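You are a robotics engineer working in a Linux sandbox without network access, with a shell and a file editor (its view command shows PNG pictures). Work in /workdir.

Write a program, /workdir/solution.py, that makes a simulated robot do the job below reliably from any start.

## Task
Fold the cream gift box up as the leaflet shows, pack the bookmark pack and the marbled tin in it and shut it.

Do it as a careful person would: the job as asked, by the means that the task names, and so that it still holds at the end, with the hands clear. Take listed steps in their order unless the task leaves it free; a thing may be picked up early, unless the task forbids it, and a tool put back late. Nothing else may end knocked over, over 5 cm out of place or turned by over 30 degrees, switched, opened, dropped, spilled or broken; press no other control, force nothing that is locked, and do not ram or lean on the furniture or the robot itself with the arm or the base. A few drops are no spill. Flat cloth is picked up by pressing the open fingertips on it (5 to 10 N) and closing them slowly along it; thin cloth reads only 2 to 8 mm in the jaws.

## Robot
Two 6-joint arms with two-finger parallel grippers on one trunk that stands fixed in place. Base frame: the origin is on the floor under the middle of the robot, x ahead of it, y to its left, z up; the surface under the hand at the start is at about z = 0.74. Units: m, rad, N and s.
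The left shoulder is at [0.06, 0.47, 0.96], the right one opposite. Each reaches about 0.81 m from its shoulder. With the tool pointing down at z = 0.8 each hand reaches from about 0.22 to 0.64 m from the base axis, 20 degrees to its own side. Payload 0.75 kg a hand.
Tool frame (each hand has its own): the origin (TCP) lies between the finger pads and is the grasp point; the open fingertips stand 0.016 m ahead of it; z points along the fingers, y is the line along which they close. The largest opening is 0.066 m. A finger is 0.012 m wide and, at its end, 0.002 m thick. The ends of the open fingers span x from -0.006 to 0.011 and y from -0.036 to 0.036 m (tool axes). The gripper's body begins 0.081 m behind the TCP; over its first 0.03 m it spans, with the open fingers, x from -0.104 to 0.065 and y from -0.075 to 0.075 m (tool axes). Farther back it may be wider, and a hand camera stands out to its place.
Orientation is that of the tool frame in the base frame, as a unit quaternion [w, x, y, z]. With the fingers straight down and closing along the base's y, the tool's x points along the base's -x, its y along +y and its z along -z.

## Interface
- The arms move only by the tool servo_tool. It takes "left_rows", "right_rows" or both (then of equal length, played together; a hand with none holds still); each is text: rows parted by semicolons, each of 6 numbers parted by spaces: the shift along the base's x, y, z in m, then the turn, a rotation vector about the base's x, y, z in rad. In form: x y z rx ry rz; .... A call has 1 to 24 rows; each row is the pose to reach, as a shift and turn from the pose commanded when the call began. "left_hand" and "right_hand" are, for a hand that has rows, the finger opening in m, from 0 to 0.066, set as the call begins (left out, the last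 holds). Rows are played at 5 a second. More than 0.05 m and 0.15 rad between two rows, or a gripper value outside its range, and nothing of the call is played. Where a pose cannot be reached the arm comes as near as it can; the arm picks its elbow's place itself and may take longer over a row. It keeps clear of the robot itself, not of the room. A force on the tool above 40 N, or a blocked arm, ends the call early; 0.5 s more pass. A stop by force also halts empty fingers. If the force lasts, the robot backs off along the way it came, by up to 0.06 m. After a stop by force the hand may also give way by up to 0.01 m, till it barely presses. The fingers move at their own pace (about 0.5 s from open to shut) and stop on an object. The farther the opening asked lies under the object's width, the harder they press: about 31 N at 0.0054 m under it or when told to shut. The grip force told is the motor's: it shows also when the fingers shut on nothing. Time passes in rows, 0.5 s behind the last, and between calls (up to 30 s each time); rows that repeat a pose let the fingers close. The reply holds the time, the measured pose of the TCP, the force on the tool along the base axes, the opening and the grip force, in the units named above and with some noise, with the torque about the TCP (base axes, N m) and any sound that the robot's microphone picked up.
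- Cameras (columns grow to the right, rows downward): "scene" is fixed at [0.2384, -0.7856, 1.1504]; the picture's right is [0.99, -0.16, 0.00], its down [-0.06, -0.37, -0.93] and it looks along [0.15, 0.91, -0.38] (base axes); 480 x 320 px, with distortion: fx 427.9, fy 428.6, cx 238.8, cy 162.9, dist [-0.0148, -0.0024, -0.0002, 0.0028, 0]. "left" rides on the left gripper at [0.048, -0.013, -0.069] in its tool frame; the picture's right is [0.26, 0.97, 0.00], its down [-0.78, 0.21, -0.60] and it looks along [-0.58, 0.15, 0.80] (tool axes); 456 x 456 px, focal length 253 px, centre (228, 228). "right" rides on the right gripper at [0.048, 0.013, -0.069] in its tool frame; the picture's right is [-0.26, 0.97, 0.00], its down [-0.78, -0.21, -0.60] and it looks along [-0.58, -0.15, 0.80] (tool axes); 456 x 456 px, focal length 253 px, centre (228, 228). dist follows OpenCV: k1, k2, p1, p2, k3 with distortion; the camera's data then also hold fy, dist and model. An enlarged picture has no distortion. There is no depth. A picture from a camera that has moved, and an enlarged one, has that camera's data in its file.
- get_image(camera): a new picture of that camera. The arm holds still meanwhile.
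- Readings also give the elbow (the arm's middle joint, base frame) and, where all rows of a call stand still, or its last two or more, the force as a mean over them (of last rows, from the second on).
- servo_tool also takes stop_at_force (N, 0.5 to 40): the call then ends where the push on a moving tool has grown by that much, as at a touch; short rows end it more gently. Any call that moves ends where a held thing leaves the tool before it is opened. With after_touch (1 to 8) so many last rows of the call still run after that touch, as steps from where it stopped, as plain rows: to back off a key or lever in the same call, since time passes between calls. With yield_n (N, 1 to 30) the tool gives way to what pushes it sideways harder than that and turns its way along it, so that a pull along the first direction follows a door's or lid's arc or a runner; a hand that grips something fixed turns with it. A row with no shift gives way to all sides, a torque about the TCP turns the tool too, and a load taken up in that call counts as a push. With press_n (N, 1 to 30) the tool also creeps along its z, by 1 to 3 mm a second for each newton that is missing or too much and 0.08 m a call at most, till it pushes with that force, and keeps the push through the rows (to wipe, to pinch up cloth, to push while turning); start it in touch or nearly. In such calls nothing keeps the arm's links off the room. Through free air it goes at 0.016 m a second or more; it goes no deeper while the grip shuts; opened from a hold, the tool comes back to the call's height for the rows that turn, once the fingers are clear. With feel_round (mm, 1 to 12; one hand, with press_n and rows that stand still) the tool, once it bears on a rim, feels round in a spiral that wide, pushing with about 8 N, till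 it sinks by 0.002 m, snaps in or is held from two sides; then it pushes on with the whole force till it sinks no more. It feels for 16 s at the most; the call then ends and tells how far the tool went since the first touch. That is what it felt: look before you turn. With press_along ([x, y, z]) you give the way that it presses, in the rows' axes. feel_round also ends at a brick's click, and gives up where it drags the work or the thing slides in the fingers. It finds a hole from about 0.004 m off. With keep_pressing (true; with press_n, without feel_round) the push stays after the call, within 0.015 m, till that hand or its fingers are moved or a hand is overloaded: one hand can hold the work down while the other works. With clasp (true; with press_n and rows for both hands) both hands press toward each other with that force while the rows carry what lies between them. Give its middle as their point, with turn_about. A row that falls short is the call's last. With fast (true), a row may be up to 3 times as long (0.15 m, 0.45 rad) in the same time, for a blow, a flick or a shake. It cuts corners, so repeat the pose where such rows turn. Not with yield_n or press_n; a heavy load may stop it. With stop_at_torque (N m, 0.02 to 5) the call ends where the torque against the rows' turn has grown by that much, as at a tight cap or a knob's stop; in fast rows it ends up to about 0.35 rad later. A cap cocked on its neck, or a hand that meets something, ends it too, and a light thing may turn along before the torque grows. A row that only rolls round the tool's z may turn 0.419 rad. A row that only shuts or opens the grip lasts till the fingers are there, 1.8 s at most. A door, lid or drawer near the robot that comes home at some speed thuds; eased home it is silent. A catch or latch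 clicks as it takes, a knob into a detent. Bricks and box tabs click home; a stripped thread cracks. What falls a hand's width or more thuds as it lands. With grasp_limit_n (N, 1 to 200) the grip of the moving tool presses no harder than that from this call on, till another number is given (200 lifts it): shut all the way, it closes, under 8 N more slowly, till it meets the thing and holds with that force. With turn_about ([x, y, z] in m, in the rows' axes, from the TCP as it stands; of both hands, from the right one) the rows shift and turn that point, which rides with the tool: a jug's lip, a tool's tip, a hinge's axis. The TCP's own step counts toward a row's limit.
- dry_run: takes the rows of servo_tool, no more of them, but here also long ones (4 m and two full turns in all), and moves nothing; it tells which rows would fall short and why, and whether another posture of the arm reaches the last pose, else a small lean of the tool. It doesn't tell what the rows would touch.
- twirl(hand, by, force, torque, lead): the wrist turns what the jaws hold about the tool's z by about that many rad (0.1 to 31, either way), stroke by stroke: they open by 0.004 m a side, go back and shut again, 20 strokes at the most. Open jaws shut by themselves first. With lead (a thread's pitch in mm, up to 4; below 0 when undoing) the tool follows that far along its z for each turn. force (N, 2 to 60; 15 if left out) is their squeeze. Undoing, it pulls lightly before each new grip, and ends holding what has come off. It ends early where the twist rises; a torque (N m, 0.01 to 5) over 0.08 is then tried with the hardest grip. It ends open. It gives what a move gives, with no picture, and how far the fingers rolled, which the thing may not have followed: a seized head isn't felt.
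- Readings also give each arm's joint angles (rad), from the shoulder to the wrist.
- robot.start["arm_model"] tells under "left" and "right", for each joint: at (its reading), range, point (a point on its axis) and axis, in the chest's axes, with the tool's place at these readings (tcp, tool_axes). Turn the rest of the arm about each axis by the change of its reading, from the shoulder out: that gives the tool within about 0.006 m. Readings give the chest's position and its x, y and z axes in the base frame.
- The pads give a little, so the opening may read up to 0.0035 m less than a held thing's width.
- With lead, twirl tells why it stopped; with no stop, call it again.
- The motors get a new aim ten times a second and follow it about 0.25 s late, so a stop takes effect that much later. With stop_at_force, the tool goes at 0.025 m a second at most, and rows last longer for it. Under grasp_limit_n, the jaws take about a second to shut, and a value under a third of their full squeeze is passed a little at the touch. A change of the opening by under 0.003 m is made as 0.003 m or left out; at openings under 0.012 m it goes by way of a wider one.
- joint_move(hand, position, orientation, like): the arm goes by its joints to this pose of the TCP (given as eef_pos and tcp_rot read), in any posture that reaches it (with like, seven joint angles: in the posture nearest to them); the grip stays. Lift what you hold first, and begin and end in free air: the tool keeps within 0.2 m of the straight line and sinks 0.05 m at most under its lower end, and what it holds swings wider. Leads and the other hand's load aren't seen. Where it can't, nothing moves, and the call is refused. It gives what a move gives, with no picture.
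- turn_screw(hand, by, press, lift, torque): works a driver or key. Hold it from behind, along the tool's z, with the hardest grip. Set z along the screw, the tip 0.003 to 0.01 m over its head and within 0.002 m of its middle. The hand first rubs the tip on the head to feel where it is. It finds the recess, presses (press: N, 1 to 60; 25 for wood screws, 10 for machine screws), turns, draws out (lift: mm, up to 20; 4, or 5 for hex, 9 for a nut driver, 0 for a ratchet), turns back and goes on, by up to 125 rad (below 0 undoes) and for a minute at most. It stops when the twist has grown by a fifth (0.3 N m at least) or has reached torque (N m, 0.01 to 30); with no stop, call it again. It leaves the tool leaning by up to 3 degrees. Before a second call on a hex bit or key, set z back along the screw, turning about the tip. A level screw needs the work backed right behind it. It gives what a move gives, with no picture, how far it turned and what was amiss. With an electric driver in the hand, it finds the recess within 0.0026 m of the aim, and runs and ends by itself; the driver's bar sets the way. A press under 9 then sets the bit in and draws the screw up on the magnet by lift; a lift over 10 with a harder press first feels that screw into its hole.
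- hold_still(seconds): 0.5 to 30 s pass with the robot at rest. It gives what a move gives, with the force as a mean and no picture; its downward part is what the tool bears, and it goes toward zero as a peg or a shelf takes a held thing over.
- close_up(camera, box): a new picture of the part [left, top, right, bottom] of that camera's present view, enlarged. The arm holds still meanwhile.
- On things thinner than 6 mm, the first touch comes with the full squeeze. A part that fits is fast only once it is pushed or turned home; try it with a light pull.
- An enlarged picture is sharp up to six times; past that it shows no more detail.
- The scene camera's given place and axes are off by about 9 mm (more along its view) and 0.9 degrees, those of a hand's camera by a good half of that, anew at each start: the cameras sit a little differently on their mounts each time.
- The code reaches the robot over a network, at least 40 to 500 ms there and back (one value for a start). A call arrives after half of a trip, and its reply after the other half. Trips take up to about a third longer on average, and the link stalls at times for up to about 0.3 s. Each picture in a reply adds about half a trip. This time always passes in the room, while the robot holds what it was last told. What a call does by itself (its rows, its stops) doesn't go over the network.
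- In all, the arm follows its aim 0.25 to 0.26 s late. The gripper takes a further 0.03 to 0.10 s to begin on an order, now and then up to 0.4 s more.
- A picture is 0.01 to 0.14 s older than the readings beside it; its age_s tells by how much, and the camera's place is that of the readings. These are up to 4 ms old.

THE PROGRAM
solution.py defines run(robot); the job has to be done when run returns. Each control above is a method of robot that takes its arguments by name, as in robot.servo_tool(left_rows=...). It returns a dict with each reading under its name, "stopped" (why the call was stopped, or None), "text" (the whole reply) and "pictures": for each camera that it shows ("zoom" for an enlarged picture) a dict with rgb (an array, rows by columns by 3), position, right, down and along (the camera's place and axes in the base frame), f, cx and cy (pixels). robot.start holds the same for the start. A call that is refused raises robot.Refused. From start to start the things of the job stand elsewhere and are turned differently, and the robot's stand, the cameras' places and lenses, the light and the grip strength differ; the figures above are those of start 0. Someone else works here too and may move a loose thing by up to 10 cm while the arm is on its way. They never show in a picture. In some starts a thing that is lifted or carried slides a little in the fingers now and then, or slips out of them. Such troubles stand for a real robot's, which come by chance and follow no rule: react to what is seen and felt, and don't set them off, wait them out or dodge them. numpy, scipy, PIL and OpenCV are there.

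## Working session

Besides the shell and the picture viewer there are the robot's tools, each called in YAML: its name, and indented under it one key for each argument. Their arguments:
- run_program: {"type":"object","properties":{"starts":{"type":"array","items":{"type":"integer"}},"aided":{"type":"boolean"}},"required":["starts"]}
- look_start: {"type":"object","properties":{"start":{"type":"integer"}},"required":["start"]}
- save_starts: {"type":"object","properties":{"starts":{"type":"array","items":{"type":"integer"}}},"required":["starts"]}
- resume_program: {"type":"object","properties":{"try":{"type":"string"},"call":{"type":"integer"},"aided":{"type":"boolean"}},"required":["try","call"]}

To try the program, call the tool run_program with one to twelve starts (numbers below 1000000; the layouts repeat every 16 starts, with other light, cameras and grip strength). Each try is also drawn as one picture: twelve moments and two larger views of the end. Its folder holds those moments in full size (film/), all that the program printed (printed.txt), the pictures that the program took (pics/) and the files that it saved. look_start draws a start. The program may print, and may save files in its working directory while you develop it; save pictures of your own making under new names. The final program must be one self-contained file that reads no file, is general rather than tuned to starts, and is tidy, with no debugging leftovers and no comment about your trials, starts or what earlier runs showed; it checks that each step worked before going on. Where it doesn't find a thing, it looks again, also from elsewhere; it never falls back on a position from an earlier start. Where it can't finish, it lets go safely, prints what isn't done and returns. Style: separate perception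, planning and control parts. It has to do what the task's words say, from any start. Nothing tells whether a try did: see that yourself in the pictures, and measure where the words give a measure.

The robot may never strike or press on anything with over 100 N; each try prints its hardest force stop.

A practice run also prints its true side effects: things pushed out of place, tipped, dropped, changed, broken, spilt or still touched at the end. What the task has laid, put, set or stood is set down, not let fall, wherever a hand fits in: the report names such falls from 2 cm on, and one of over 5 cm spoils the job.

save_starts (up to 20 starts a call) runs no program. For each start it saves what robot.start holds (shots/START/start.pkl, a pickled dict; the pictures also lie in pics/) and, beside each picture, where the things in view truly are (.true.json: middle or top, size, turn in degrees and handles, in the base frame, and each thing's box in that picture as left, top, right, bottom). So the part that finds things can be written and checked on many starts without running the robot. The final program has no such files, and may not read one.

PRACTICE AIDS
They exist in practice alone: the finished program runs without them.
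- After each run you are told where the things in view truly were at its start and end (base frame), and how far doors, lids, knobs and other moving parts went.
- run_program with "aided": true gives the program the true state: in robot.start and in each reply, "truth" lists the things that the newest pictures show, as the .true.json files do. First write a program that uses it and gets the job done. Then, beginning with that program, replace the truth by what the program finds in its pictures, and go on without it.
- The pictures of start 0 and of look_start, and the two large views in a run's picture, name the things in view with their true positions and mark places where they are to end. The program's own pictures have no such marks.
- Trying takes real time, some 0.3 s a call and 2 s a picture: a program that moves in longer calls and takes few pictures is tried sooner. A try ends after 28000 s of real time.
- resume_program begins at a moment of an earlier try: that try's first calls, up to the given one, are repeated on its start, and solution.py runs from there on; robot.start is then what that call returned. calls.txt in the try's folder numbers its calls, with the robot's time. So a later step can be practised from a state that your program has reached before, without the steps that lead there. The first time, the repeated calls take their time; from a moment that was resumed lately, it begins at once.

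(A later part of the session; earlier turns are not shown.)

run_program:
  starts: [80,81,82,83,84,85,86,87,88,89,90,91]

```text
start 80: the program ran to its end; ended at 1024 s after 525 calls; force stops 0; side effects: none; picture: runs/074_start80/film.png
truly, at the start (base frame, m): cream gift box middle [0.37, 0.105, 0.741], turned -176.0 degrees; bookmark pack middle [0.539, -0.246, 0.749], turned 161.0 degrees; cream gift box inside top [0.37, 0.104, 0.743], turned -176.0 degrees; marbled tin middle [0.386, -0.243, 0.75], turned 3.0 degrees; cream gift box lid flap middle [0.389, -0.15, 0.741], turned to 0.0 degrees (shut 90.0, open 0.0); cream gift box back wall middle [0.377, 0.015, 0.741], turned to -0.0 degrees (shut 90.0, open 0.0); cream gift box lid middle [0.383, -0.069, 0.741], turned to -0.0 degrees (shut 90.0, open 0.0); cream gift box right side middle [0.255, 0.097, 0.741], turned to 0.0 degrees (shut 90.0, open 0.0); cream gift box left lid wing middle [0.487, -0.065, 0.741], turned to 0.0 degrees (shut 90.0, open 0.0); cream gift box right back ear middle [0.262, 0.008, 0.741], turned to 0.0 degrees (shut 90.0, open 0.0); cream gift box front wall middle [0.364, 0.195, 0.741], turned to -0.0 degrees (shut 90.0, open 0.0); cream gift box left side middle [0.485, 0.114, 0.741], turned to 0.0 degrees (shut 90.0, open 0.0); cream gift box wall top middle [0.362, 0.222, 0.741], turned to -0.0 degrees (shut 90.0, open 0.0); cream gift box right front ear middle [0.249, 0.189, 0.741], turned to -0.0 degrees (shut 90.0, open 0.0); cream gift box right lid wing middle [0.279, -0.08, 0.741], turned to 0.0 degrees (shut 90.0, open 0.0); cream gift box left back ear middle [0.491, 0.024, 0.741], turned to 0.0 degrees (shut 90.0, open 0.0)
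truly, at the end (base frame, m): cream gift box middle [0.391, -0.002, 0.741], turned -7.0 degrees; bookmark pack middle [0.357, 0.002, 0.752], turned 173.0 degrees; cream gift box inside top [0.391, -0.001, 0.743], turned -7.0 degrees; cream gift box wall top middle [0.384, -0.065, 0.789], turned to 82.9 degrees (shut 90.0, open 0.0); cream gift box left back ear middle [0.333, 0.068, 0.765], turned to 89.5 degrees (shut 90.0, open 0.0); cream gift box front wall middle [0.383, -0.069, 0.765], turned to 89.4 degrees (shut 90.0, open 0.0); cream gift box inner wall middle [0.384, -0.062, 0.766], turned to 96.2 degrees (shut 90.0, open 0.0); cream gift box lid flap middle [0.384, -0.057, 0.77], turned to 87.2 degrees (shut 90.0, open 0.0); cream gift box back wall middle [0.399, 0.065, 0.765], turned to 87.3 degrees (shut 90.0, open 0.0); cream gift box right back ear middle [0.463, 0.053, 0.765], turned to 89.5 degrees (shut 90.0, open 0.0); cream gift box lid middle [0.392, 0.005, 0.789], turned to 92.3 degrees (shut 90.0, open 0.0); cream gift box left lid wing middle [0.305, 0.012, 0.771], turned to 91.9 degrees (shut 90.0, open 0.0); cream gift box left side middle [0.3, 0.008, 0.765], turned to 89.1 degrees (shut 90.0, open 0.0); cream gift box right lid wing middle [0.475, -0.008, 0.772], turned to 98.2 degrees (shut 90.0, open 0.0); cream gift box right side middle [0.482, -0.013, 0.765], turned to 89.1 degrees (shut 90.0, open 0.0); leaflet middle [0.742, 0.142, 0.873], turned -80.0 degrees
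truly, parts that move: cream gift box lid flap turns from 90 (shut) to 0 (open) degrees: 0 at the start, 0 to 97.1 on the way, 87.2 at the end; cream gift box back wall turns from 90 (shut) to 0 (open) degrees: -0 at the start, -4 to 90.6 on the way, 87.3 at the end; cream gift box lid turns from 90 (shut) to 0 (open) degrees: -0 at the start, -0.3 to 92.3 on the way, 92.3 at the end; cream gift box right side turns from 90 (shut) to 0 (open) degrees: 0 at the start, 0 to 142.1 on the way, 89.1 at the end; cream gift box left lid wing turns from 90 (shut) to 0 (open) degrees: 0 at the start, 0 to 159.3 on the way, 91.9 at the end; cream gift box right back ear turns from 90 (shut) to 0 (open) degrees: 0 at the start, -16.7 to 157.5 on the way, 89.5 at the end; cream gift box front wall turns from 90 (shut) to 0 (open) degrees: -0 at the start, -0.2 to 91.9 on the way, 89.4 at the end; cream gift box left side turns from 90 (shut) to 0 (open) degrees: 0 at the start, 0 to 142.6 on the way, 89.1 at the end
Trouble: the tin has moved
The box is folded, packed and shut.

start 81: the program ran to its end; ended at 741 s after 473 calls; force stops 0; side effects: none; picture: runs/074_start81/film.png
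truly, at the start (base frame, m): cream gift box middle [0.377, 0.007, 0.741], turned -35.0 degrees; bookmark pack middle [0.484, -0.275, 0.749], turned 56.0 degrees; cream gift box inside top [0.378, 0.009, 0.743], turned -35.0 degrees; marbled tin middle [0.303, -0.23, 0.75], turned -14.0 degrees; cream gift box left side middle [0.283, 0.074, 0.741], turned to 0.0 degrees (shut 90.0, open 0.0); cream gift box back wall middle [0.429, 0.081, 0.741], turned to -0.0 degrees (shut 90.0, open 0.0); cream gift box front wall middle [0.325, -0.067, 0.741], turned to -0.0 degrees (shut 90.0, open 0.0); cream gift box left back ear middle [0.335, 0.147, 0.741], turned to 0.0 degrees (shut 90.0, open 0.0); cream gift box left front ear middle [0.23, -0.002, 0.741], turned to -0.0 degrees (shut 90.0, open 0.0); cream gift box wall top middle [0.309, -0.089, 0.741], turned to -0.0 degrees (shut 90.0, open 0.0); cream gift box right side middle [0.471, -0.059, 0.741], turned to 0.0 degrees (shut 90.0, open 0.0); cream gift box inner wall middle [0.294, -0.11, 0.741], turned to 0.0 degrees (shut 90.0, open 0.0); cream gift box right back ear middle [0.523, 0.014, 0.741], turned to 0.0 degrees (shut 90.0, open 0.0); cream gift box lid middle [0.478, 0.15, 0.741], turned to -0.0 degrees (shut 90.0, open 0.0); cream gift box right front ear middle [0.418, -0.135, 0.741], turned to -0.0 degrees (shut 90.0, open 0.0); cream gift box left lid wing middle [0.395, 0.213, 0.741], turned to 0.0 degrees (shut 90.0, open 0.0)
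truly, at the end (base frame, m): cream gift box middle [0.384, -0.011, 0.741], turned -7.0 degrees; bookmark pack middle [0.351, -0.004, 0.752], turned 174.0 degrees; cream gift box inside top [0.385, -0.009, 0.743], turned -7.0 degrees; cream gift box wall top middle [0.377, -0.074, 0.789], turned to 83.4 degrees (shut 90.0, open 0.0); cream gift box front wall middle [0.377, -0.077, 0.765], turned to 89.4 degrees (shut 90.0, open 0.0); cream gift box inner wall middle [0.378, -0.07, 0.766], turned to 95.7 degrees (shut 90.0, open 0.0); cream gift box left back ear middle [0.327, 0.06, 0.765], turned to 89.8 degrees (shut 90.0, open 0.0); cream gift box lid flap middle [0.378, -0.065, 0.763], turned to 84.1 degrees (shut 90.0, open 0.0); cream gift box right front ear middle [0.439, -0.081, 0.765], turned to 89.6 degrees (shut 90.0, open 0.0); cream gift box back wall middle [0.392, 0.057, 0.765], turned to 87.5 degrees (shut 90.0, open 0.0); cream gift box right back ear middle [0.456, 0.045, 0.765], turned to 89.5 degrees (shut 90.0, open 0.0); cream gift box lid middle [0.385, -0.004, 0.785], turned to 95.5 degrees (shut 90.0, open 0.0); cream gift box left lid wing middle [0.298, 0.004, 0.768], turned to 89.8 degrees (shut 90.0, open 0.0); cream gift box left side middle [0.293, 0.0, 0.765], turned to 89.7 degrees (shut 90.0, open 0.0); cream gift box right side middle [0.475, -0.021, 0.765], turned to 89.7 degrees (shut 90.0, open 0.0); cream gift box right lid wing middle [0.47, -0.015, 0.768], turned to 93.6 degrees (shut 90.0, open 0.0)
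truly, parts that move: cream gift box left side turns from 90 (shut) to 0 (open) degrees: 0 at the start, 0 to 141.8 on the way, 89.7 at the end; cream gift box back wall turns from 90 (shut) to 0 (open) degrees: -0 at the start, -7.6 to 90.6 on the way, 87.5 at the end; cream gift box front wall turns from 90 (shut) to 0 (open) degrees: -0 at the start, -0.8 to 91.2 on the way, 89.4 at the end; cream gift box left back ear turns from 90 (shut) to 0 (open) degrees: 0 at the start, -15.7 to 163.5 on the way, 89.8 at the end; cream gift box left front ear turns from 90 (shut) to 0 (open) degrees: -0 at the start, -15.7 to 151.7 on the way, 89.6 at the end; cream gift box wall top turns from 90 (shut) to 0 (open) degrees: -0 at the start, -0.1 to 97.8 on the way, 83.4 at the end; cream gift box right side turns from 90 (shut) to 0 (open) degrees: 0 at the start, 0 to 147.7 on the way, 89.7 at the end; cream gift box inner wall turns from 90 (shut) to 0 (open) degrees: 0 at the start, -1.4 to 108.2 on the way, 95.7 at the end
The box is folded, packed and shut.

start 82: the program ran to its end; ended at 901 s after 533 calls; force stops 0; side effects: none; picture: runs/074_start82/film.png
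truly, at the start (base frame, m): cream gift box middle [0.523, 0.286, 0.741], turned -48.0 degrees; bookmark pack middle [0.488, 0.033, 0.749], turned 137.0 degrees; cream gift box inside top [0.524, 0.287, 0.743], turned -48.0 degrees; marbled tin middle [0.349, 0.045, 0.75], turned -93.0 degrees; cream gift box left front ear middle [0.377, 0.309, 0.741], turned to -0.0 degrees (shut 90.0, open 0.0); cream gift box left side middle [0.445, 0.371, 0.741], turned to 0.0 degrees (shut 90.0, open 0.0); cream gift box left back ear middle [0.512, 0.431, 0.741], turned to 0.0 degrees (shut 90.0, open 0.0); cream gift box front wall middle [0.456, 0.225, 0.741], turned to -0.0 degrees (shut 90.0, open 0.0); cream gift box wall top middle [0.436, 0.207, 0.741], turned to -0.0 degrees (shut 90.0, open 0.0); cream gift box inner wall middle [0.416, 0.189, 0.741], turned to 0.0 degrees (shut 90.0, open 0.0); cream gift box back wall middle [0.589, 0.346, 0.741], turned to -0.0 degrees (shut 90.0, open 0.0); cream gift box left lid wing middle [0.585, 0.483, 0.741], turned to 0.0 degrees (shut 90.0, open 0.0); cream gift box lid middle [0.653, 0.403, 0.741], turned to -0.0 degrees (shut 90.0, open 0.0); cream gift box right front ear middle [0.531, 0.138, 0.741], turned to -0.0 degrees (shut 90.0, open 0.0); cream gift box right side middle [0.6, 0.2, 0.741], turned to 0.0 degrees (shut 90.0, open 0.0); cream gift box right back ear middle [0.666, 0.261, 0.741], turned to 0.0 degrees (shut 90.0, open 0.0)
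truly, at the end (base frame, m): cream gift box middle [0.39, -0.004, 0.741], turned 0.0 degrees; bookmark pack middle [0.357, -0.001, 0.752], turned 180.0 degrees; cream gift box inside top [0.39, -0.002, 0.743], turned 0.0 degrees; marbled tin middle [0.419, -0.002, 0.753], turned -70.0 degrees; cream gift box wall top middle [0.39, -0.067, 0.789], turned to 85.8 degrees (shut 90.0, open 0.0); cream gift box front wall middle [0.39, -0.071, 0.765], turned to 89.4 degrees (shut 90.0, open 0.0); cream gift box inner wall middle [0.39, -0.064, 0.766], turned to 93.3 degrees (shut 90.0, open 0.0); cream gift box lid flap middle [0.39, -0.059, 0.77], turned to 87.2 degrees (shut 90.0, open 0.0); cream gift box left back ear middle [0.325, 0.06, 0.765], turned to 89.4 degrees (shut 90.0, open 0.0); cream gift box back wall middle [0.391, 0.064, 0.765], turned to 87.2 degrees (shut 90.0, open 0.0); cream gift box right back ear middle [0.456, 0.059, 0.765], turned to 89.4 degrees (shut 90.0, open 0.0); cream gift box lid middle [0.39, 0.003, 0.789], turned to 92.2 degrees (shut 90.0, open 0.0); cream gift box left lid wing middle [0.303, 0.001, 0.771], turned to 90.7 degrees (shut 90.0, open 0.0); cream gift box left side middle [0.298, -0.003, 0.765], turned to 89.1 degrees (shut 90.0, open 0.0); cream gift box right lid wing middle [0.476, 0.0, 0.772], turned to 94.5 degrees (shut 90.0, open 0.0); cream gift box right side middle [0.482, -0.005, 0.765], turned to 89.3 degrees (shut 90.0, open 0.0)
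truly, parts that move: cream gift box left front ear turns from 90 (shut) to 0 (open) degrees: -0 at the start, -12.1 to 153.6 on the way, 89.6 at the end; cream gift box left side turns from 90 (shut) to 0 (open) degrees: 0 at the start, -0.1 to 140.4 on the way, 89.1 at the end; cream gift box left back ear turns from 90 (shut) to 0 (open) degrees: 0 at the start, -12.1 to 162 on the way, 89.4 at the end; cream gift box front wall turns from 90 (shut) to 0 (open) degrees: -0 at the start, -0.3 to 91.1 on the way, 89.4 at the end; cream gift box wall top turns from 90 (shut) to 0 (open) degrees: -0 at the start, -0.1 to 98.4 on the way, 85.8 at the end; cream gift box inner wall turns from 90 (shut) to 0 (open) degrees: 0 at the start, -1.4 to 109.1 on the way, 93.3 at the end; cream gift box back wall turns from 90 (shut) to 0 (open) degrees: -0 at the start, -8.2 to 90.5 on the way, 87.2 at the end; cream gift box left lid wing turns from 90 (shut) to 0 (open) degrees: 0 at the start, 0 to 162.5 on the way, 90.7 at the end
The box is folded, packed and shut.

start 83: the program ran to its end; ended at 888 s after 545 calls; force stops 0; side effects: none; picture: runs/074_start83/film.png
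truly, at the start (base frame, m): cream gift box middle [0.452, 0.147, 0.741], turned -165.0 degrees; bookmark pack middle [0.258, -0.233, 0.749], turned -144.0 degrees; cream gift box inside top [0.453, 0.146, 0.743], turned -165.0 degrees; marbled tin middle [0.582, -0.269, 0.75], turned -146.0 degrees; cream gift box right back ear middle [0.365, 0.03, 0.741], turned to 0.0 degrees (shut 90.0, open 0.0); cream gift box right side middle [0.341, 0.117, 0.741], turned to 0.0 degrees (shut 90.0, open 0.0); cream gift box lid flap middle [0.52, -0.099, 0.741], turned to 0.0 degrees (shut 90.0, open 0.0); cream gift box right lid wing middle [0.399, -0.052, 0.741], turned to 0.0 degrees (shut 90.0, open 0.0); cream gift box right front ear middle [0.317, 0.206, 0.741], turned to -0.0 degrees (shut 90.0, open 0.0); cream gift box back wall middle [0.476, 0.06, 0.741], turned to -0.0 degrees (shut 90.0, open 0.0); cream gift box lid middle [0.499, -0.022, 0.741], turned to -0.0 degrees (shut 90.0, open 0.0); cream gift box front wall middle [0.428, 0.234, 0.741], turned to -0.0 degrees (shut 90.0, open 0.0); cream gift box wall top middle [0.421, 0.26, 0.741], turned to -0.0 degrees (shut 90.0, open 0.0); cream gift box inner wall middle [0.414, 0.286, 0.741], turned to 0.0 degrees (shut 90.0, open 0.0); cream gift box left lid wing middle [0.6, 0.003, 0.741], turned to 0.0 degrees (shut 90.0, open 0.0); cream gift box left back ear middle [0.587, 0.091, 0.741], turned to 0.0 degrees (shut 90.0, open 0.0)
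truly, at the end (base frame, m): cream gift box middle [0.387, -0.012, 0.741], turned -3.0 degrees; bookmark pack middle [0.352, -0.009, 0.752], turned -2.0 degrees; cream gift box inside top [0.387, -0.011, 0.743], turned -3.0 degrees; marbled tin middle [0.417, -0.012, 0.753], turned -100.0 degrees; cream gift box wall top middle [0.384, -0.076, 0.789], turned to 85.7 degrees (shut 90.0, open 0.0); cream gift box front wall middle [0.384, -0.079, 0.765], turned to 89.4 degrees (shut 90.0, open 0.0); cream gift box inner wall middle [0.384, -0.072, 0.766], turned to 93.4 degrees (shut 90.0, open 0.0); cream gift box lid flap middle [0.385, -0.067, 0.764], turned to 84.6 degrees (shut 90.0, open 0.0); cream gift box left back ear middle [0.325, 0.054, 0.765], turned to 89.4 degrees (shut 90.0, open 0.0); cream gift box back wall middle [0.39, 0.055, 0.765], turned to 87.5 degrees (shut 90.0, open 0.0); cream gift box right back ear middle [0.455, 0.048, 0.765], turned to 89.4 degrees (shut 90.0, open 0.0); cream gift box lid middle [0.387, -0.005, 0.786], turned to 95.1 degrees (shut 90.0, open 0.0); cream gift box left side middle [0.296, -0.008, 0.765], turned to 89.7 degrees (shut 90.0, open 0.0); cream gift box left lid wing middle [0.3, -0.003, 0.768], turned to 89.9 degrees (shut 90.0, open 0.0); cream gift box right side middle [0.479, -0.016, 0.765], turned to 89.7 degrees (shut 90.0, open 0.0); cream gift box right lid wing middle [0.474, -0.011, 0.768], turned to 92.3 degrees (shut 90.0, open 0.0)
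truly, parts that move: cream gift box right back ear turns from 90 (shut) to 0 (open) degrees: 0 at the start, -27.9 to 158.3 on the way, 89.4 at the end; cream gift box right side turns from 90 (shut) to 0 (open) degrees: 0 at the start, 0 to 146.8 on the way, 89.7 at the end; cream gift box lid flap turns from 90 (shut) to 0 (open) degrees: 0 at the start, 0 to 112.5 on the way, 84.6 at the end; cream gift box right lid wing turns from 90 (shut) to 0 (open) degrees: 0 at the start, 0 to 160 on the way, 92.3 at the end; cream gift box right front ear turns from 90 (shut) to 0 (open) degrees: -0 at the start, -28 to 148.3 on the way, 89.6 at the end; cream gift box back wall turns from 90 (shut) to 0 (open) degrees: -0 at the start, -9 to 90.5 on the way, 87.5 at the end; cream gift box lid turns from 90 (shut) to 0 (open) degrees: -0 at the start, -0.3 to 95.1 on the way, 95.1 at the end; cream gift box front wall turns from 90 (shut) to 0 (open) degrees: -0 at the start, -0.9 to 91.2 on the way, 89.4 at the end
The box is folded, packed and shut.

start 84: the program ran to its end; ended at 814 s after 530 calls; force stops 0; side effects: none; picture: runs/074_start84/film.png
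truly, at the start (base frame, m): cream gift box middle [0.434, 0.026, 0.741], turned -26.0 degrees; bookmark pack middle [0.569, -0.234, 0.749], turned 89.0 degrees; cream gift box inside top [0.435, 0.028, 0.743], turned -26.0 degrees; marbled tin middle [0.412, -0.239, 0.75], turned -14.0 degrees; cream gift box left side middle [0.331, 0.077, 0.741], turned to 0.0 degrees (shut 90.0, open 0.0); cream gift box left back ear middle [0.37, 0.157, 0.741], turned to 0.0 degrees (shut 90.0, open 0.0); cream gift box left front ear middle [0.29, -0.006, 0.741], turned to -0.0 degrees (shut 90.0, open 0.0); cream gift box back wall middle [0.474, 0.108, 0.741], turned to -0.0 degrees (shut 90.0, open 0.0); cream gift box front wall middle [0.395, -0.055, 0.741], turned to -0.0 degrees (shut 90.0, open 0.0); cream gift box right front ear middle [0.497, -0.107, 0.741], turned to -0.0 degrees (shut 90.0, open 0.0); cream gift box wall top middle [0.383, -0.079, 0.741], turned to -0.0 degrees (shut 90.0, open 0.0); cream gift box inner wall middle [0.371, -0.103, 0.741], turned to 0.0 degrees (shut 90.0, open 0.0); cream gift box left lid wing middle [0.418, 0.232, 0.741], turned to 0.0 degrees (shut 90.0, open 0.0); cream gift box lid middle [0.511, 0.184, 0.741], turned to -0.0 degrees (shut 90.0, open 0.0); cream gift box right side middle [0.538, -0.024, 0.741], turned to 0.0 degrees (shut 90.0, open 0.0); cream gift box right back ear middle [0.577, 0.057, 0.741], turned to 0.0 degrees (shut 90.0, open 0.0)
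truly, at the end (base frame, m): cream gift box middle [0.384, -0.015, 0.741], turned -3.0 degrees; bookmark pack middle [0.354, -0.014, 0.752], turned 177.0 degrees; cream gift box inside top [0.384, -0.013, 0.743], turned -3.0 degrees; marbled tin middle [0.42, -0.013, 0.753], turned 9.0 degrees; cream gift box wall top middle [0.381, -0.078, 0.789], turned to 83.1 degrees (shut 90.0, open 0.0); cream gift box front wall middle [0.381, -0.082, 0.765], turned to 89.5 degrees (shut 90.0, open 0.0); cream gift box left front ear middle [0.319, -0.075, 0.765], turned to 89.6 degrees (shut 90.0, open 0.0); cream gift box inner wall middle [0.381, -0.075, 0.766], turned to 96.7 degrees (shut 90.0, open 0.0); cream gift box lid flap middle [0.381, -0.07, 0.764], turned to 83.8 degrees (shut 90.0, open 0.0); cream gift box right front ear middle [0.443, -0.081, 0.765], turned to 89.6 degrees (shut 90.0, open 0.0); cream gift box left back ear middle [0.322, 0.051, 0.765], turned to 89.8 degrees (shut 90.0, open 0.0); cream gift box back wall middle [0.387, 0.053, 0.765], turned to 87.5 degrees (shut 90.0, open 0.0); cream gift box lid middle [0.384, -0.008, 0.786], turned to 95.0 degrees (shut 90.0, open 0.0); cream gift box right back ear middle [0.452, 0.045, 0.765], turned to 89.7 degrees (shut 90.0, open 0.0); cream gift box left side middle [0.292, -0.011, 0.765], turned to 89.6 degrees (shut 90.0, open 0.0); cream gift box left lid wing middle [0.297, -0.006, 0.768], turned to 90.3 degrees (shut 90.0, open 0.0)
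truly, parts that move: cream gift box left side turns from 90 (shut) to 0 (open) degrees: 0 at the start, 0 to 143 on the way, 89.6 at the end; cream gift box left back ear turns from 90 (shut) to 0 (open) degrees: 0 at the start, -18.1 to 161.1 on the way, 89.8 at the end; cream gift box left front ear turns from 90 (shut) to 0 (open) degrees: -0 at the start, -18.2 to 153.5 on the way, 89.6 at the end; cream gift box back wall turns from 90 (shut) to 0 (open) degrees: -0 at the start, -6.5 to 90.5 on the way, 87.5 at the end; cream gift box front wall turns from 90 (shut) to 0 (open) degrees: -0 at the start, -0.2 to 90.8 on the way, 89.5 at the end; cream gift box right front ear turns from 90 (shut) to 0 (open) degrees: -0 at the start, -25.9 to 149.1 on the way, 89.6 at the end; cream gift box wall top turns from 90 (shut) to 0 (open) degrees: -0 at the start, -0.2 to 97.8 on the way, 83.1 at the end; cream gift box inner wall turns from 90 (shut) to 0 (open) degrees: 0 at the start, -1.3 to 110.6 on the way, 96.7 at the end
The box is folded, packed and shut.

start 85: the program ran to its end; ended at 916 s after 460 calls; force stops 1, the hardest at 40 N; side effects: keepsake on the floor; picture: runs/074_start85/film.png
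truly, at the start (base frame, m): cream gift box middle [0.522, 0.221, 0.741], turned -16.0 degrees; bookmark pack middle [0.48, -0.01, 0.749], turned -91.0 degrees; cream gift box inside top [0.523, 0.223, 0.743], turned -16.0 degrees; marbled tin middle [0.35, 0.049, 0.75], turned -18.0 degrees; cream gift box left back ear middle [0.436, 0.339, 0.741], turned to 0.0 degrees (shut 90.0, open 0.0); cream gift box left lid wing middle [0.469, 0.421, 0.741], turned to 0.0 degrees (shut 90.0, open 0.0); cream gift box back wall middle [0.547, 0.308, 0.741], turned to -0.0 degrees (shut 90.0, open 0.0); cream gift box lid middle [0.569, 0.39, 0.741], turned to -0.0 degrees (shut 90.0, open 0.0); cream gift box left side middle [0.411, 0.252, 0.741], turned to 0.0 degrees (shut 90.0, open 0.0); cream gift box inner wall middle [0.484, 0.083, 0.741], turned to -0.0 degrees (shut 90.0, open 0.0); cream gift box lid flap middle [0.591, 0.468, 0.741], turned to 0.0 degrees (shut 90.0, open 0.0); cream gift box wall top middle [0.491, 0.109, 0.741], turned to -0.0 degrees (shut 90.0, open 0.0); cream gift box left front ear middle [0.387, 0.163, 0.741], turned to -0.0 degrees (shut 90.0, open 0.0); cream gift box right lid wing middle [0.671, 0.365, 0.741], turned to 0.0 degrees (shut 90.0, open 0.0); cream gift box right back ear middle [0.657, 0.277, 0.741], turned to 0.0 degrees (shut 90.0, open 0.0); cream gift box front wall middle [0.498, 0.134, 0.741], turned to -0.0 degrees (shut 90.0, open 0.0)
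truly, at the end (base frame, m): bookmark pack middle [0.401, -0.299, 0.749], turned -100.0 degrees; marbled tin middle [0.513, -0.364, 0.75], turned -20.0 degrees
truly, parts that move: cream gift box left back ear turns from 90 (shut) to 0 (open) degrees: 0 at the start, -14.7 to 161.1 on the way, 90.3 at the end; cream gift box left lid wing turns from 90 (shut) to 0 (open) degrees: 0 at the start, 0 to 149.5 on the way, 82.5 at the end; cream gift box back wall turns from 90 (shut) to 0 (open) degrees: -0 at the start, -9.8 to 0.4 on the way, -0.7 at the end; cream gift box lid turns from 90 (shut) to 0 (open) degrees: -0 at the start, -70 to 3 on the way, -35.2 at the end; cream gift box left side turns from 90 (shut) to 0 (open) degrees: 0 at the start, 0 to 141.6 on the way, 88.7 at the end; cream gift box inner wall turns from 90 (shut) to 0 (open) degrees: -0 at the start, -1.4 to 109.8 on the way, 99.8 at the end; cream gift box lid flap turns from 90 (shut) to 0 (open) degrees: 0 at the start, 0 to 0.7 on the way, 0.7 at the end; cream gift box wall top turns from 90 (shut) to 0 (open) degrees: -0 at the start, -0.1 to 98.4 on the way, 79.1 at the end
Trouble: stopped in row 1 (left hand): the force on the tool passed its limit at 40 N (the readings are from after the stop); the commanded pose is now the measured one
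Trouble: the box cannot be made out
Trouble: the box cannot be made out
Trouble: the box cannot be made out
Trouble: the box cannot be made out
Trouble: the box cannot be made out
Trouble: the box cannot be made out
Trouble: the box cannot be made out
Not done: fold the wings and the flap up, raise the back wall, pack the bookmark pack, pack the tin, shut the box

start 86: the program ran to its end; ended at 836 s after 484 calls; force stops 0; side effects: none; picture: runs/074_start86/film.png
truly, at the start (base frame, m): cream gift box middle [0.478, 0.05, 0.741], turned -28.0 degrees; bookmark pack middle [0.583, -0.241, 0.749], turned 134.0 degrees; cream gift box inside top [0.479, 0.051, 0.743], turned -28.0 degrees; marbled tin middle [0.423, -0.223, 0.75], turned -40.0 degrees; cream gift box left side middle [0.376, 0.104, 0.741], turned to 0.0 degrees (shut 90.0, open 0.0); cream gift box left front ear middle [0.333, 0.022, 0.742], turned to 0.0 degrees (shut 90.0, open 0.0); cream gift box left back ear middle [0.419, 0.183, 0.741], turned to 0.0 degrees (shut 90.0, open 0.0); cream gift box front wall middle [0.435, -0.03, 0.742], turned to 0.0 degrees (shut 90.0, open 0.0); cream gift box wall top middle [0.423, -0.054, 0.742], turned to -0.0 degrees (shut 90.0, open 0.0); cream gift box inner wall middle [0.41, -0.077, 0.742], turned to -0.0 degrees (shut 90.0, open 0.0); cream gift box back wall middle [0.52, 0.129, 0.741], turned to 0.0 degrees (shut 90.0, open 0.0); cream gift box right front ear middle [0.536, -0.086, 0.741], turned to -0.0 degrees (shut 90.0, open 0.0); cream gift box left lid wing middle [0.47, 0.256, 0.741], turned to 0.0 degrees (shut 90.0, open 0.0); cream gift box lid middle [0.56, 0.204, 0.741], turned to 0.0 degrees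 (shut 90.0, open 0.0); cream gift box right side middle [0.58, -0.005, 0.741], turned to -0.0 degrees (shut 90.0, open 0.0); cream gift box right back ear middle [0.622, 0.075, 0.741], turned to 0.0 degrees (shut 90.0, open 0.0)
truly, at the end (base frame, m): cream gift box middle [0.383, -0.011, 0.741], turned -5.0 degrees; bookmark pack middle [0.348, -0.005, 0.752], turned 175.0 degrees; cream gift box inside top [0.383, -0.009, 0.743], turned -5.0 degrees; marbled tin middle [0.412, -0.009, 0.753], turned 66.0 degrees; cream gift box wall top middle [0.378, -0.075, 0.789], turned to 82.0 degrees (shut 90.0, open 0.0); cream gift box front wall middle [0.378, -0.078, 0.765], turned to 89.4 degrees (shut 90.0, open 0.0); cream gift box inner wall middle [0.378, -0.071, 0.766], turned to 97.0 degrees (shut 90.0, open 0.0); cream gift box lid flap middle [0.379, -0.066, 0.77], turned to 87.1 degrees (shut 90.0, open 0.0); cream gift box left back ear middle [0.323, 0.057, 0.765], turned to 89.4 degrees (shut 90.0, open 0.0); cream gift box right front ear middle [0.441, -0.079, 0.765], turned to 89.6 degrees (shut 90.0, open 0.0); cream gift box back wall middle [0.389, 0.056, 0.765], turned to 87.3 degrees (shut 90.0, open 0.0); cream gift box lid middle [0.384, -0.004, 0.789], turned to 92.4 degrees (shut 90.0, open 0.0); cream gift box right back ear middle [0.453, 0.047, 0.765], turned to 89.4 degrees (shut 90.0, open 0.0); cream gift box left lid wing middle [0.297, 0.0, 0.771], turned to 89.2 degrees (shut 90.0, open 0.0); cream gift box left side middle [0.292, -0.004, 0.765], turned to 89.1 degrees (shut 90.0, open 0.0); cream gift box right lid wing middle [0.47, -0.014, 0.771], turned to 92.2 degrees (shut 90.0, open 0.0)
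truly, parts that move: cream gift box left side turns from 90 (shut) to 0 (open) degrees: 0 at the start, 0 to 146.7 on the way, 89.1 at the end; cream gift box left front ear turns from 90 (shut) to 0 (open) degrees: 0 at the start, -28 to 151.4 on the way, 89.6 at the end; cream gift box left back ear turns from 90 (shut) to 0 (open) degrees: 0 at the start, -28 to 160.7 on the way, 89.4 at the end; cream gift box front wall turns from 90 (shut) to 0 (open) degrees: 0 at the start, -1.6 to 91.2 on the way, 89.4 at the end; cream gift box wall top turns from 90 (shut) to 0 (open) degrees: -0 at the start, -0.2 to 97.9 on the way, 82 at the end; cream gift box inner wall turns from 90 (shut) to 0 (open) degrees: -0 at the start, -1.1 to 107.8 on the way, 97 at the end; cream gift box back wall turns from 90 (shut) to 0 (open) degrees: 0 at the start, -9.6 to 90.5 on the way, 87.3 at the end; cream gift box right front ear turns from 90 (shut) to 0 (open) degrees: -0 at the start, -27.9 to 145.7 on the way, 89.6 at the end
The box is folded, packed and shut.

start 87: the program ran to its end; ended at 956 s after 512 calls; force stops 0; side effects: none; picture: runs/074_start87/film.png
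truly, at the start (base frame, m): cream gift box middle [0.532, 0.281, 0.741], turned -23.0 degrees; bookmark pack middle [0.537, -0.024, 0.749], turned -117.0 degrees; cream gift box inside top [0.533, 0.283, 0.743], turned -23.0 degrees; marbled tin middle [0.352, 0.087, 0.75], turned -172.0 degrees; cream gift box left side middle [0.426, 0.327, 0.741], turned to 0.0 degrees (shut 90.0, open 0.0); cream gift box left back ear middle [0.462, 0.409, 0.741], turned to 0.0 degrees (shut 90.0, open 0.0); cream gift box left front ear middle [0.39, 0.242, 0.741], turned to -0.0 degrees (shut 90.0, open 0.0); cream gift box back wall middle [0.568, 0.364, 0.741], turned to -0.0 degrees (shut 90.0, open 0.0); cream gift box left lid wing middle [0.507, 0.486, 0.741], turned to 0.0 degrees (shut 90.0, open 0.0); cream gift box front wall middle [0.496, 0.198, 0.741], turned to -0.0 degrees (shut 90.0, open 0.0); cream gift box wall top middle [0.486, 0.174, 0.741], turned to -0.0 degrees (shut 90.0, open 0.0); cream gift box lid middle [0.601, 0.442, 0.741], turned to -0.0 degrees (shut 90.0, open 0.0); cream gift box inner wall middle [0.475, 0.149, 0.741], turned to -0.0 degrees (shut 90.0, open 0.0); cream gift box right side middle [0.638, 0.236, 0.741], turned to 0.0 degrees (shut 90.0, open 0.0); cream gift box right back ear middle [0.673, 0.318, 0.741], turned to 0.0 degrees (shut 90.0, open 0.0); cream gift box lid flap middle [0.633, 0.516, 0.741], turned to 0.0 degrees (shut 90.0, open 0.0)
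truly, at the end (base frame, m): cream gift box middle [0.39, -0.01, 0.741], turned -3.0 degrees; bookmark pack middle [0.357, -0.005, 0.752], turned -4.0 degrees; cream gift box inside top [0.39, -0.008, 0.743], turned -3.0 degrees; cream gift box wall top middle [0.386, -0.073, 0.789], turned to 84.6 degrees (shut 90.0, open 0.0); cream gift box front wall middle [0.386, -0.077, 0.765], turned to 89.4 degrees (shut 90.0, open 0.0); cream gift box left front ear middle [0.324, -0.069, 0.765], turned to 89.6 degrees (shut 90.0, open 0.0); cream gift box inner wall middle [0.386, -0.069, 0.766], turned to 94.5 degrees (shut 90.0, open 0.0); cream gift box left back ear middle [0.328, 0.057, 0.765], turned to 89.8 degrees (shut 90.0, open 0.0); cream gift box lid flap middle [0.386, -0.065, 0.763], turned to 84.1 degrees (shut 90.0, open 0.0); cream gift box back wall middle [0.394, 0.058, 0.765], turned to 87.6 degrees (shut 90.0, open 0.0); cream gift box right front ear middle [0.448, -0.077, 0.765], turned to 89.6 degrees (shut 90.0, open 0.0); cream gift box right back ear middle [0.458, 0.049, 0.765], turned to 89.8 degrees (shut 90.0, open 0.0); cream gift box lid middle [0.39, -0.003, 0.785], turned to 95.5 degrees (shut 90.0, open 0.0); cream gift box left lid wing middle [0.303, 0.0, 0.768], turned to 89.9 degrees (shut 90.0, open 0.0); cream gift box left side middle [0.298, -0.004, 0.765], turned to 89.7 degrees (shut 90.0, open 0.0); cream gift box right side middle [0.481, -0.015, 0.765], turned to 89.7 degrees (shut 90.0, open 0.0)
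truly, parts that move: cream gift box left side turns from 90 (shut) to 0 (open) degrees: 0 at the start, 0 to 139.8 on the way, 89.7 at the end; cream gift box left back ear turns from 90 (shut) to 0 (open) degrees: 0 at the start, -11.4 to 163 on the way, 89.8 at the end; cream gift box left front ear turns from 90 (shut) to 0 (open) degrees: -0 at the start, -11.4 to 151.2 on the way, 89.6 at the end; cream gift box back wall turns from 90 (shut) to 0 (open) degrees: -0 at the start, -9 to 90.6 on the way, 87.6 at the end; cream gift box left lid wing turns from 90 (shut) to 0 (open) degrees: 0 at the start, 0 to 160.1 on the way, 89.9 at the end; cream gift box front wall turns from 90 (shut) to 0 (open) degrees: -0 at the start, -0.2 to 92.5 on the way, 89.4 at the end; cream gift box wall top turns from 90 (shut) to 0 (open) degrees: -0 at the start, -0.2 to 98.3 on the way, 84.6 at the end; cream gift box lid turns from 90 (shut) to 0 (open) degrees: -0 at the start, -0.2 to 95.5 on the way, 95.5 at the end
The box is folded, packed and shut.

start 88: the program ran to its end; ended at 850 s after 482 calls; force stops 0; side effects: none; picture: runs/074_start88/film.png
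truly, at the start (base frame, m): cream gift box middle [0.39, -0.01, 0.741], turned -25.0 degrees; bookmark pack middle [0.311, -0.255, 0.749], turned 165.0 degrees; cream gift box inside top [0.391, -0.008, 0.743], turned -25.0 degrees; marbled tin middle [0.498, -0.228, 0.75], turned -101.0 degrees; cream gift box left back ear middle [0.324, 0.12, 0.741], turned to 0.0 degrees (shut 90.0, open 0.0); cream gift box left side middle [0.286, 0.039, 0.741], turned to 0.0 degrees (shut 90.0, open 0.0); cream gift box back wall middle [0.428, 0.072, 0.741], turned to -0.0 degrees (shut 90.0, open 0.0); cream gift box left lid wing middle [0.371, 0.196, 0.741], turned to 0.0 degrees (shut 90.0, open 0.0); cream gift box right front ear middle [0.455, -0.142, 0.741], turned to -0.0 degrees (shut 90.0, open 0.0); cream gift box lid middle [0.464, 0.149, 0.741], turned to -0.0 degrees (shut 90.0, open 0.0); cream gift box inner wall middle [0.329, -0.14, 0.741], turned to 0.0 degrees (shut 90.0, open 0.0); cream gift box left front ear middle [0.247, -0.045, 0.741], turned to -0.0 degrees (shut 90.0, open 0.0); cream gift box wall top middle [0.34, -0.116, 0.741], turned to -0.0 degrees (shut 90.0, open 0.0); cream gift box front wall middle [0.352, -0.092, 0.741], turned to -0.0 degrees (shut 90.0, open 0.0); cream gift box right back ear middle [0.532, 0.023, 0.741], turned to 0.0 degrees (shut 90.0, open 0.0); cream gift box lid flap middle [0.498, 0.222, 0.741], turned to 0.0 degrees (shut 90.0, open 0.0)
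truly, at the end (base frame, m): cream gift box middle [0.37, -0.014, 0.741], turned -6.0 degrees; bookmark pack middle [0.339, -0.006, 0.752], turned 175.0 degrees; cream gift box inside top [0.37, -0.013, 0.743], turned -6.0 degrees; marbled tin middle [0.41, -0.015, 0.753], turned -33.0 degrees; cream gift box wall top middle [0.364, -0.078, 0.789], turned to 83.4 degrees (shut 90.0, open 0.0); cream gift box front wall middle [0.364, -0.081, 0.765], turned to 89.4 degrees (shut 90.0, open 0.0); cream gift box inner wall middle [0.364, -0.074, 0.766], turned to 95.7 degrees (shut 90.0, open 0.0); cream gift box left back ear middle [0.311, 0.055, 0.765], turned to 89.8 degrees (shut 90.0, open 0.0); cream gift box lid flap middle [0.365, -0.069, 0.763], turned to 84.1 degrees (shut 90.0, open 0.0); cream gift box back wall middle [0.377, 0.053, 0.765], turned to 87.6 degrees (shut 90.0, open 0.0); cream gift box right back ear middle [0.441, 0.042, 0.765], turned to 89.7 degrees (shut 90.0, open 0.0); cream gift box lid middle [0.371, -0.007, 0.785], turned to 95.5 degrees (shut 90.0, open 0.0); cream gift box left lid wing middle [0.284, -0.001, 0.768], turned to 88.6 degrees (shut 90.0, open 0.0); cream gift box left side middle [0.279, -0.006, 0.765], turned to 89.7 degrees (shut 90.0, open 0.0); cream gift box right side middle [0.461, -0.023, 0.765], turned to 89.7 degrees (shut 90.0, open 0.0); cream gift box right lid wing middle [0.456, -0.018, 0.768], turned to 93.3 degrees (shut 90.0, open 0.0)
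truly, parts that move: cream gift box left back ear turns from 90 (shut) to 0 (open) degrees: 0 at the start, -26.3 to 161.9 on the way, 89.8 at the end; cream gift box left side turns from 90 (shut) to 0 (open) degrees: 0 at the start, 0 to 145.6 on the way, 89.7 at the end; cream gift box back wall turns from 90 (shut) to 0 (open) degrees: -0 at the start, -9.3 to 90.6 on the way, 87.6 at the end; cream gift box left lid wing turns from 90 (shut) to 0 (open) degrees: 0 at the start, 0 to 160 on the way, 88.6 at the end; cream gift box right front ear turns from 90 (shut) to 0 (open) degrees: -0 at the start, -15.7 to 148.7 on the way, 89.6 at the end; cream gift box lid turns from 90 (shut) to 0 (open) degrees: -0 at the start, -0.3 to 95.5 on the way, 95.5 at the end; cream gift box inner wall turns from 90 (shut) to 0 (open) degrees: 0 at the start, -1.5 to 108.1 on the way, 95.7 at the end; cream gift box left front ear turns from 90 (shut) to 0 (open) degrees: -0 at the start, -26.3 to 152.9 on the way, 89.6 at the end
The box is folded, packed and shut.

start 89: the program ran to its end; ended at 813 s after 501 calls; force stops 1, the hardest at 40 N; side effects: none; picture: runs/074_start89/film.png
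truly, at the start (base frame, m): cream gift box middle [0.414, 0.03, 0.741], turned -13.0 degrees; bookmark pack middle [0.54, -0.271, 0.749], turned -121.0 degrees; cream gift box inside top [0.415, 0.032, 0.743], turned -13.0 degrees; marbled tin middle [0.328, -0.308, 0.75], turned -54.0 degrees; cream gift box inner wall middle [0.382, -0.11, 0.741], turned to 0.0 degrees (shut 90.0, open 0.0); cream gift box wall top middle [0.388, -0.084, 0.741], turned to -0.0 degrees (shut 90.0, open 0.0); cream gift box left side middle [0.302, 0.056, 0.741], turned to 0.0 degrees (shut 90.0, open 0.0); cream gift box left front ear middle [0.282, -0.034, 0.741], turned to -0.0 degrees (shut 90.0, open 0.0); cream gift box left back ear middle [0.323, 0.144, 0.741], turned to 0.0 degrees (shut 90.0, open 0.0); cream gift box front wall middle [0.394, -0.058, 0.741], turned to -0.0 degrees (shut 90.0, open 0.0); cream gift box right front ear middle [0.506, -0.086, 0.741], turned to -0.0 degrees (shut 90.0, open 0.0); cream gift box back wall middle [0.435, 0.118, 0.741], turned to -0.0 degrees (shut 90.0, open 0.0); cream gift box left lid wing middle [0.353, 0.227, 0.741], turned to 0.0 degrees (shut 90.0, open 0.0); cream gift box lid middle [0.454, 0.201, 0.741], turned to -0.0 degrees (shut 90.0, open 0.0); cream gift box right side middle [0.527, 0.004, 0.741], turned to 0.0 degrees (shut 90.0, open 0.0); cream gift box right back ear middle [0.547, 0.092, 0.741], turned to 0.0 degrees (shut 90.0, open 0.0)
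truly, at the end (base frame, m): cream gift box middle [0.367, -0.007, 0.741], turned -1.0 degrees; bookmark pack middle [0.331, -0.001, 0.752], turned -1.0 degrees; cream gift box inside top [0.367, -0.005, 0.743], turned -1.0 degrees; marbled tin middle [0.399, -0.004, 0.753], turned -17.0 degrees; cream gift box wall top middle [0.366, -0.07, 0.789], turned to 84.1 degrees (shut 90.0, open 0.0); cream gift box front wall middle [0.366, -0.073, 0.765], turned to 89.4 degrees (shut 90.0, open 0.0); cream gift box left front ear middle [0.303, -0.069, 0.765], turned to 89.6 degrees (shut 90.0, open 0.0); cream gift box inner wall middle [0.366, -0.066, 0.766], turned to 95.3 degrees (shut 90.0, open 0.0); cream gift box lid flap middle [0.366, -0.062, 0.764], turned to 84.3 degrees (shut 90.0, open 0.0); cream gift box right front ear middle [0.428, -0.071, 0.765], turned to 89.6 degrees (shut 90.0, open 0.0); cream gift box back wall middle [0.368, 0.061, 0.765], turned to 87.5 degrees (shut 90.0, open 0.0); cream gift box left back ear middle [0.302, 0.058, 0.765], turned to 89.7 degrees (shut 90.0, open 0.0); cream gift box right back ear middle [0.433, 0.056, 0.765], turned to 89.7 degrees (shut 90.0, open 0.0); cream gift box lid middle [0.367, 0.0, 0.786], turned to 95.0 degrees (shut 90.0, open 0.0); cream gift box left side middle [0.275, -0.005, 0.765], turned to 89.6 degrees (shut 90.0, open 0.0); cream gift box left lid wing middle [0.28, 0.0, 0.768], turned to 89.3 degrees (shut 90.0, open 0.0)
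truly, parts that move: cream gift box inner wall turns from 90 (shut) to 0 (open) degrees: 0 at the start, -1.2 to 108.9 on the way, 95.3 at the end; cream gift box wall top turns from 90 (shut) to 0 (open) degrees: -0 at the start, -0.1 to 98.3 on the way, 84.1 at the end; cream gift box left side turns from 90 (shut) to 0 (open) degrees: 0 at the start, 0 to 141.6 on the way, 89.6 at the end; cream gift box left front ear turns from 90 (shut) to 0 (open) degrees: -0 at the start, -15.7 to 151.3 on the way, 89.6 at the end; cream gift box left back ear turns from 90 (shut) to 0 (open) degrees: 0 at the start, -15.6 to 162.9 on the way, 89.7 at the end; cream gift box front wall turns from 90 (shut) to 0 (open) degrees: -0 at the start, -4 to 91 on the way, 89.4 at the end; cream gift box right front ear turns from 90 (shut) to 0 (open) degrees: -0 at the start, -27.9 to 148.7 on the way, 89.6 at the end; cream gift box back wall turns from 90 (shut) to 0 (open) degrees: -0 at the start, -7.6 to 90.6 on the way, 87.5 at the end
Trouble: stopped in row 2 (left hand): the force on the tool passed its limit at 40 N (the readings are from after the stop); the commanded pose is now the measured one
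The box is folded, packed and shut.

start 90: the program ran to its end; ended at 1165 s after 746 calls; force stops 2, the hardest at 40 N; side effects: none; picture: runs/074_start90/film.png
truly, at the start (base frame, m): cream gift box middle [0.504, 0.131, 0.741], turned 164.0 degrees; bookmark pack middle [0.597, -0.312, 0.749], turned -127.0 degrees; cream gift box inside top [0.504, 0.129, 0.743], turned 164.0 degrees; marbled tin middle [0.619, -0.211, 0.75], turned 50.0 degrees; cream gift box right side middle [0.394, 0.163, 0.741], turned to 0.0 degrees (shut 90.0, open 0.0); cream gift box right back ear middle [0.369, 0.077, 0.741], turned to 0.0 degrees (shut 90.0, open 0.0); cream gift box back wall middle [0.479, 0.044, 0.741], turned to -0.0 degrees (shut 90.0, open 0.0); cream gift box right front ear middle [0.42, 0.252, 0.741], turned to -0.0 degrees (shut 90.0, open 0.0); cream gift box right lid wing middle [0.354, -0.011, 0.741], turned to 0.0 degrees (shut 90.0, open 0.0); cream gift box front wall middle [0.53, 0.218, 0.741], turned to -0.0 degrees (shut 90.0, open 0.0); cream gift box lid middle [0.456, -0.037, 0.741], turned to -0.0 degrees (shut 90.0, open 0.0); cream gift box wall top middle [0.537, 0.243, 0.741], turned to -0.0 degrees (shut 90.0, open 0.0); cream gift box inner wall middle [0.544, 0.269, 0.741], turned to 0.0 degrees (shut 90.0, open 0.0); cream gift box left side middle [0.615, 0.099, 0.741], turned to 0.0 degrees (shut 90.0, open 0.0); cream gift box left back ear middle [0.59, 0.013, 0.741], turned to 0.0 degrees (shut 90.0, open 0.0); cream gift box lid flap middle [0.433, -0.115, 0.741], turned to 0.0 degrees (shut 90.0, open 0.0)
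truly, at the end (base frame, m): cream gift box middle [0.438, -0.013, 0.741], turned 3.0 degrees; bookmark pack middle [0.403, -0.012, 0.752], turned -177.0 degrees; cream gift box inside top [0.438, -0.011, 0.743], turned 3.0 degrees; marbled tin middle [0.473, -0.008, 0.753], turned 82.0 degrees; cream gift box left front ear middle [0.379, -0.08, 0.765], turned to 89.6 degrees (shut 90.0, open 0.0); cream gift box wall top middle [0.441, -0.077, 0.789], turned to 83.8 degrees (shut 90.0, open 0.0); cream gift box front wall middle [0.442, -0.08, 0.765], turned to 89.4 degrees (shut 90.0, open 0.0); cream gift box inner wall middle [0.441, -0.073, 0.766], turned to 95.3 degrees (shut 90.0, open 0.0); cream gift box left back ear middle [0.37, 0.047, 0.765], turned to 89.7 degrees (shut 90.0, open 0.0); cream gift box lid flap middle [0.441, -0.068, 0.764], turned to 84.7 degrees (shut 90.0, open 0.0); cream gift box back wall middle [0.435, 0.054, 0.765], turned to 87.5 degrees (shut 90.0, open 0.0); cream gift box left side middle [0.347, -0.018, 0.765], turned to 89.6 degrees (shut 90.0, open 0.0); cream gift box left lid wing middle [0.351, -0.013, 0.768], turned to 88.4 degrees (shut 90.0, open 0.0); cream gift box right back ear middle [0.5, 0.053, 0.765], turned to 89.7 degrees (shut 90.0, open 0.0); cream gift box lid middle [0.438, -0.006, 0.786], turned to 94.9 degrees (shut 90.0, open 0.0); cream gift box right lid wing middle [0.523, -0.004, 0.768], turned to 94.9 degrees (shut 90.0, open 0.0)
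truly, parts that move: cream gift box right side turns from 90 (shut) to 0 (open) degrees: 0 at the start, 0 to 144.5 on the way, 89.6 at the end; cream gift box right back ear turns from 90 (shut) to 0 (open) degrees: 0 at the start, -18.2 to 159.6 on the way, 89.7 at the end; cream gift box back wall turns from 90 (shut) to 0 (open) degrees: -0 at the start, -5.5 to 90.6 on the way, 87.5 at the end; cream gift box right front ear turns from 90 (shut) to 0 (open) degrees: -0 at the start, -17.9 to 150.9 on the way, 89.6 at the end; cream gift box right lid wing turns from 90 (shut) to 0 (open) degrees: 0 at the start, 0 to 162.9 on the way, 94.9 at the end; cream gift box front wall turns from 90 (shut) to 0 (open) degrees: -0 at the start, -4.2 to 91.3 on the way, 89.4 at the end; cream gift box lid turns from 90 (shut) to 0 (open) degrees: -0 at the start, -0.3 to 94.9 on the way, 94.9 at the end; cream gift box wall top turns from 90 (shut) to 0 (open) degrees: -0 at the start, -0.1 to 98.2 on the way, 83.8 at the end
Trouble: stopped in row 19 (left hand): the force on the tool passed its limit at 40 N (the readings are from after the stop); the commanded pose is now the measured one
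Trouble: stopped in row 12 (right hand): the force on the tool passed its limit at 40 N (the readings are from after the stop); the commanded pose is now the measured one
Trouble: the box has moved
The box is folded, packed and shut.

start 91: the program ran to its end; ended at 892 s after 508 calls; force stops 0; side effects: none; picture: runs/074_start91/film.png
truly, at the start (base frame, m): cream gift box middle [0.447, 0.014, 0.741], turned -18.0 degrees; bookmark pack middle [0.624, -0.247, 0.749], turned -49.0 degrees; cream gift box inside top [0.448, 0.015, 0.743], turned -18.0 degrees; marbled tin middle [0.427, -0.264, 0.75], turned 122.0 degrees; cream gift box left side middle [0.338, 0.049, 0.741], turned to 0.0 degrees (shut 90.0, open 0.0); cream gift box left front ear middle [0.309, -0.038, 0.741], turned to -0.0 degrees (shut 90.0, open 0.0); cream gift box left back ear middle [0.366, 0.135, 0.741], turned to 0.0 degrees (shut 90.0, open 0.0); cream gift box front wall middle [0.419, -0.072, 0.741], turned to -0.0 degrees (shut 90.0, open 0.0); cream gift box back wall middle [0.475, 0.1, 0.741], turned to -0.0 degrees (shut 90.0, open 0.0); cream gift box wall top middle [0.411, -0.098, 0.741], turned to -0.0 degrees (shut 90.0, open 0.0); cream gift box inner wall middle [0.403, -0.123, 0.741], turned to 0.0 degrees (shut 90.0, open 0.0); cream gift box left lid wing middle [0.403, 0.215, 0.741], turned to 0.0 degrees (shut 90.0, open 0.0); cream gift box lid middle [0.501, 0.18, 0.741], turned to -0.0 degrees (shut 90.0, open 0.0); cream gift box right side middle [0.557, -0.022, 0.741], turned to 0.0 degrees (shut 90.0, open 0.0); cream gift box right front ear middle [0.528, -0.11, 0.741], turned to -0.0 degrees (shut 90.0, open 0.0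); cream gift box right back ear middle [0.584, 0.063, 0.741], turned to 0.0 degrees (shut 90.0, open 0.0)
truly, at the end (base frame, m): cream gift box middle [0.378, -0.045, 0.741], turned -4.0 degrees; bookmark pack middle [0.34, -0.044, 0.752], turned -4.0 degrees; cream gift box inside top [0.378, -0.043, 0.743], turned -4.0 degrees; marbled tin middle [0.408, -0.044, 0.753], turned 167.0 degrees; cream gift box wall top middle [0.374, -0.108, 0.789], turned to 84.8 degrees (shut 90.0, open 0.0); cream gift box front wall middle [0.373, -0.111, 0.765], turned to 89.4 degrees (shut 90.0, open 0.0); cream gift box inner wall middle [0.374, -0.104, 0.766], turned to 94.3 degrees (shut 90.0, open 0.0); cream gift box lid flap middle [0.374, -0.1, 0.763], turned to 84.1 degrees (shut 90.0, open 0.0); cream gift box right front ear middle [0.436, -0.112, 0.765], turned to 89.6 degrees (shut 90.0, open 0.0); cream gift box lid middle [0.379, -0.038, 0.785], turned to 95.5 degrees (shut 90.0, open 0.0); cream gift box left side middle [0.287, -0.038, 0.765], turned to 89.7 degrees (shut 90.0, open 0.0); cream gift box left lid wing middle [0.291, -0.033, 0.768], turned to 89.6 degrees (shut 90.0, open 0.0); cream gift box left back ear middle [0.318, 0.023, 0.765], turned to 89.7 degrees (shut 90.0, open 0.0); cream gift box back wall middle [0.383, 0.023, 0.765], turned to 87.6 degrees (shut 90.0, open 0.0); cream gift box right side middle [0.469, -0.051, 0.765], turned to 89.7 degrees (shut 90.0, open 0.0); cream gift box right lid wing middle [0.464, -0.046, 0.768], turned to 93.5 degrees (shut 90.0, open 0.0)
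truly, parts that move: cream gift box left side turns from 90 (shut) to 0 (open) degrees: 0 at the start, 0 to 141 on the way, 89.7 at the end; cream gift box left front ear turns from 90 (shut) to 0 (open) degrees: -0 at the start, -13.6 to 152.7 on the way, 89.6 at the end; cream gift box left back ear turns from 90 (shut) to 0 (open) degrees: 0 at the start, -13.6 to 160.5 on the way, 89.7 at the end; cream gift box front wall turns from 90 (shut) to 0 (open) degrees: -0 at the start, -0.2 to 91.3 on the way, 89.4 at the end; cream gift box back wall turns from 90 (shut) to 0 (open) degrees: -0 at the start, -7.4 to 90.6 on the way, 87.6 at the end; cream gift box wall top turns from 90 (shut) to 0 (open) degrees: -0 at the start, -0.3 to 98.2 on the way, 84.8 at the end; cream gift box inner wall turns from 90 (shut) to 0 (open) degrees: 0 at the start, -1.3 to 106.8 on the way, 94.3 at the end; cream gift box left lid wing turns from 90 (shut) to 0 (open) degrees: 0 at the start, 0 to 166.5 on the way, 89.6 at the end
The box is folded, packed and shut.
```

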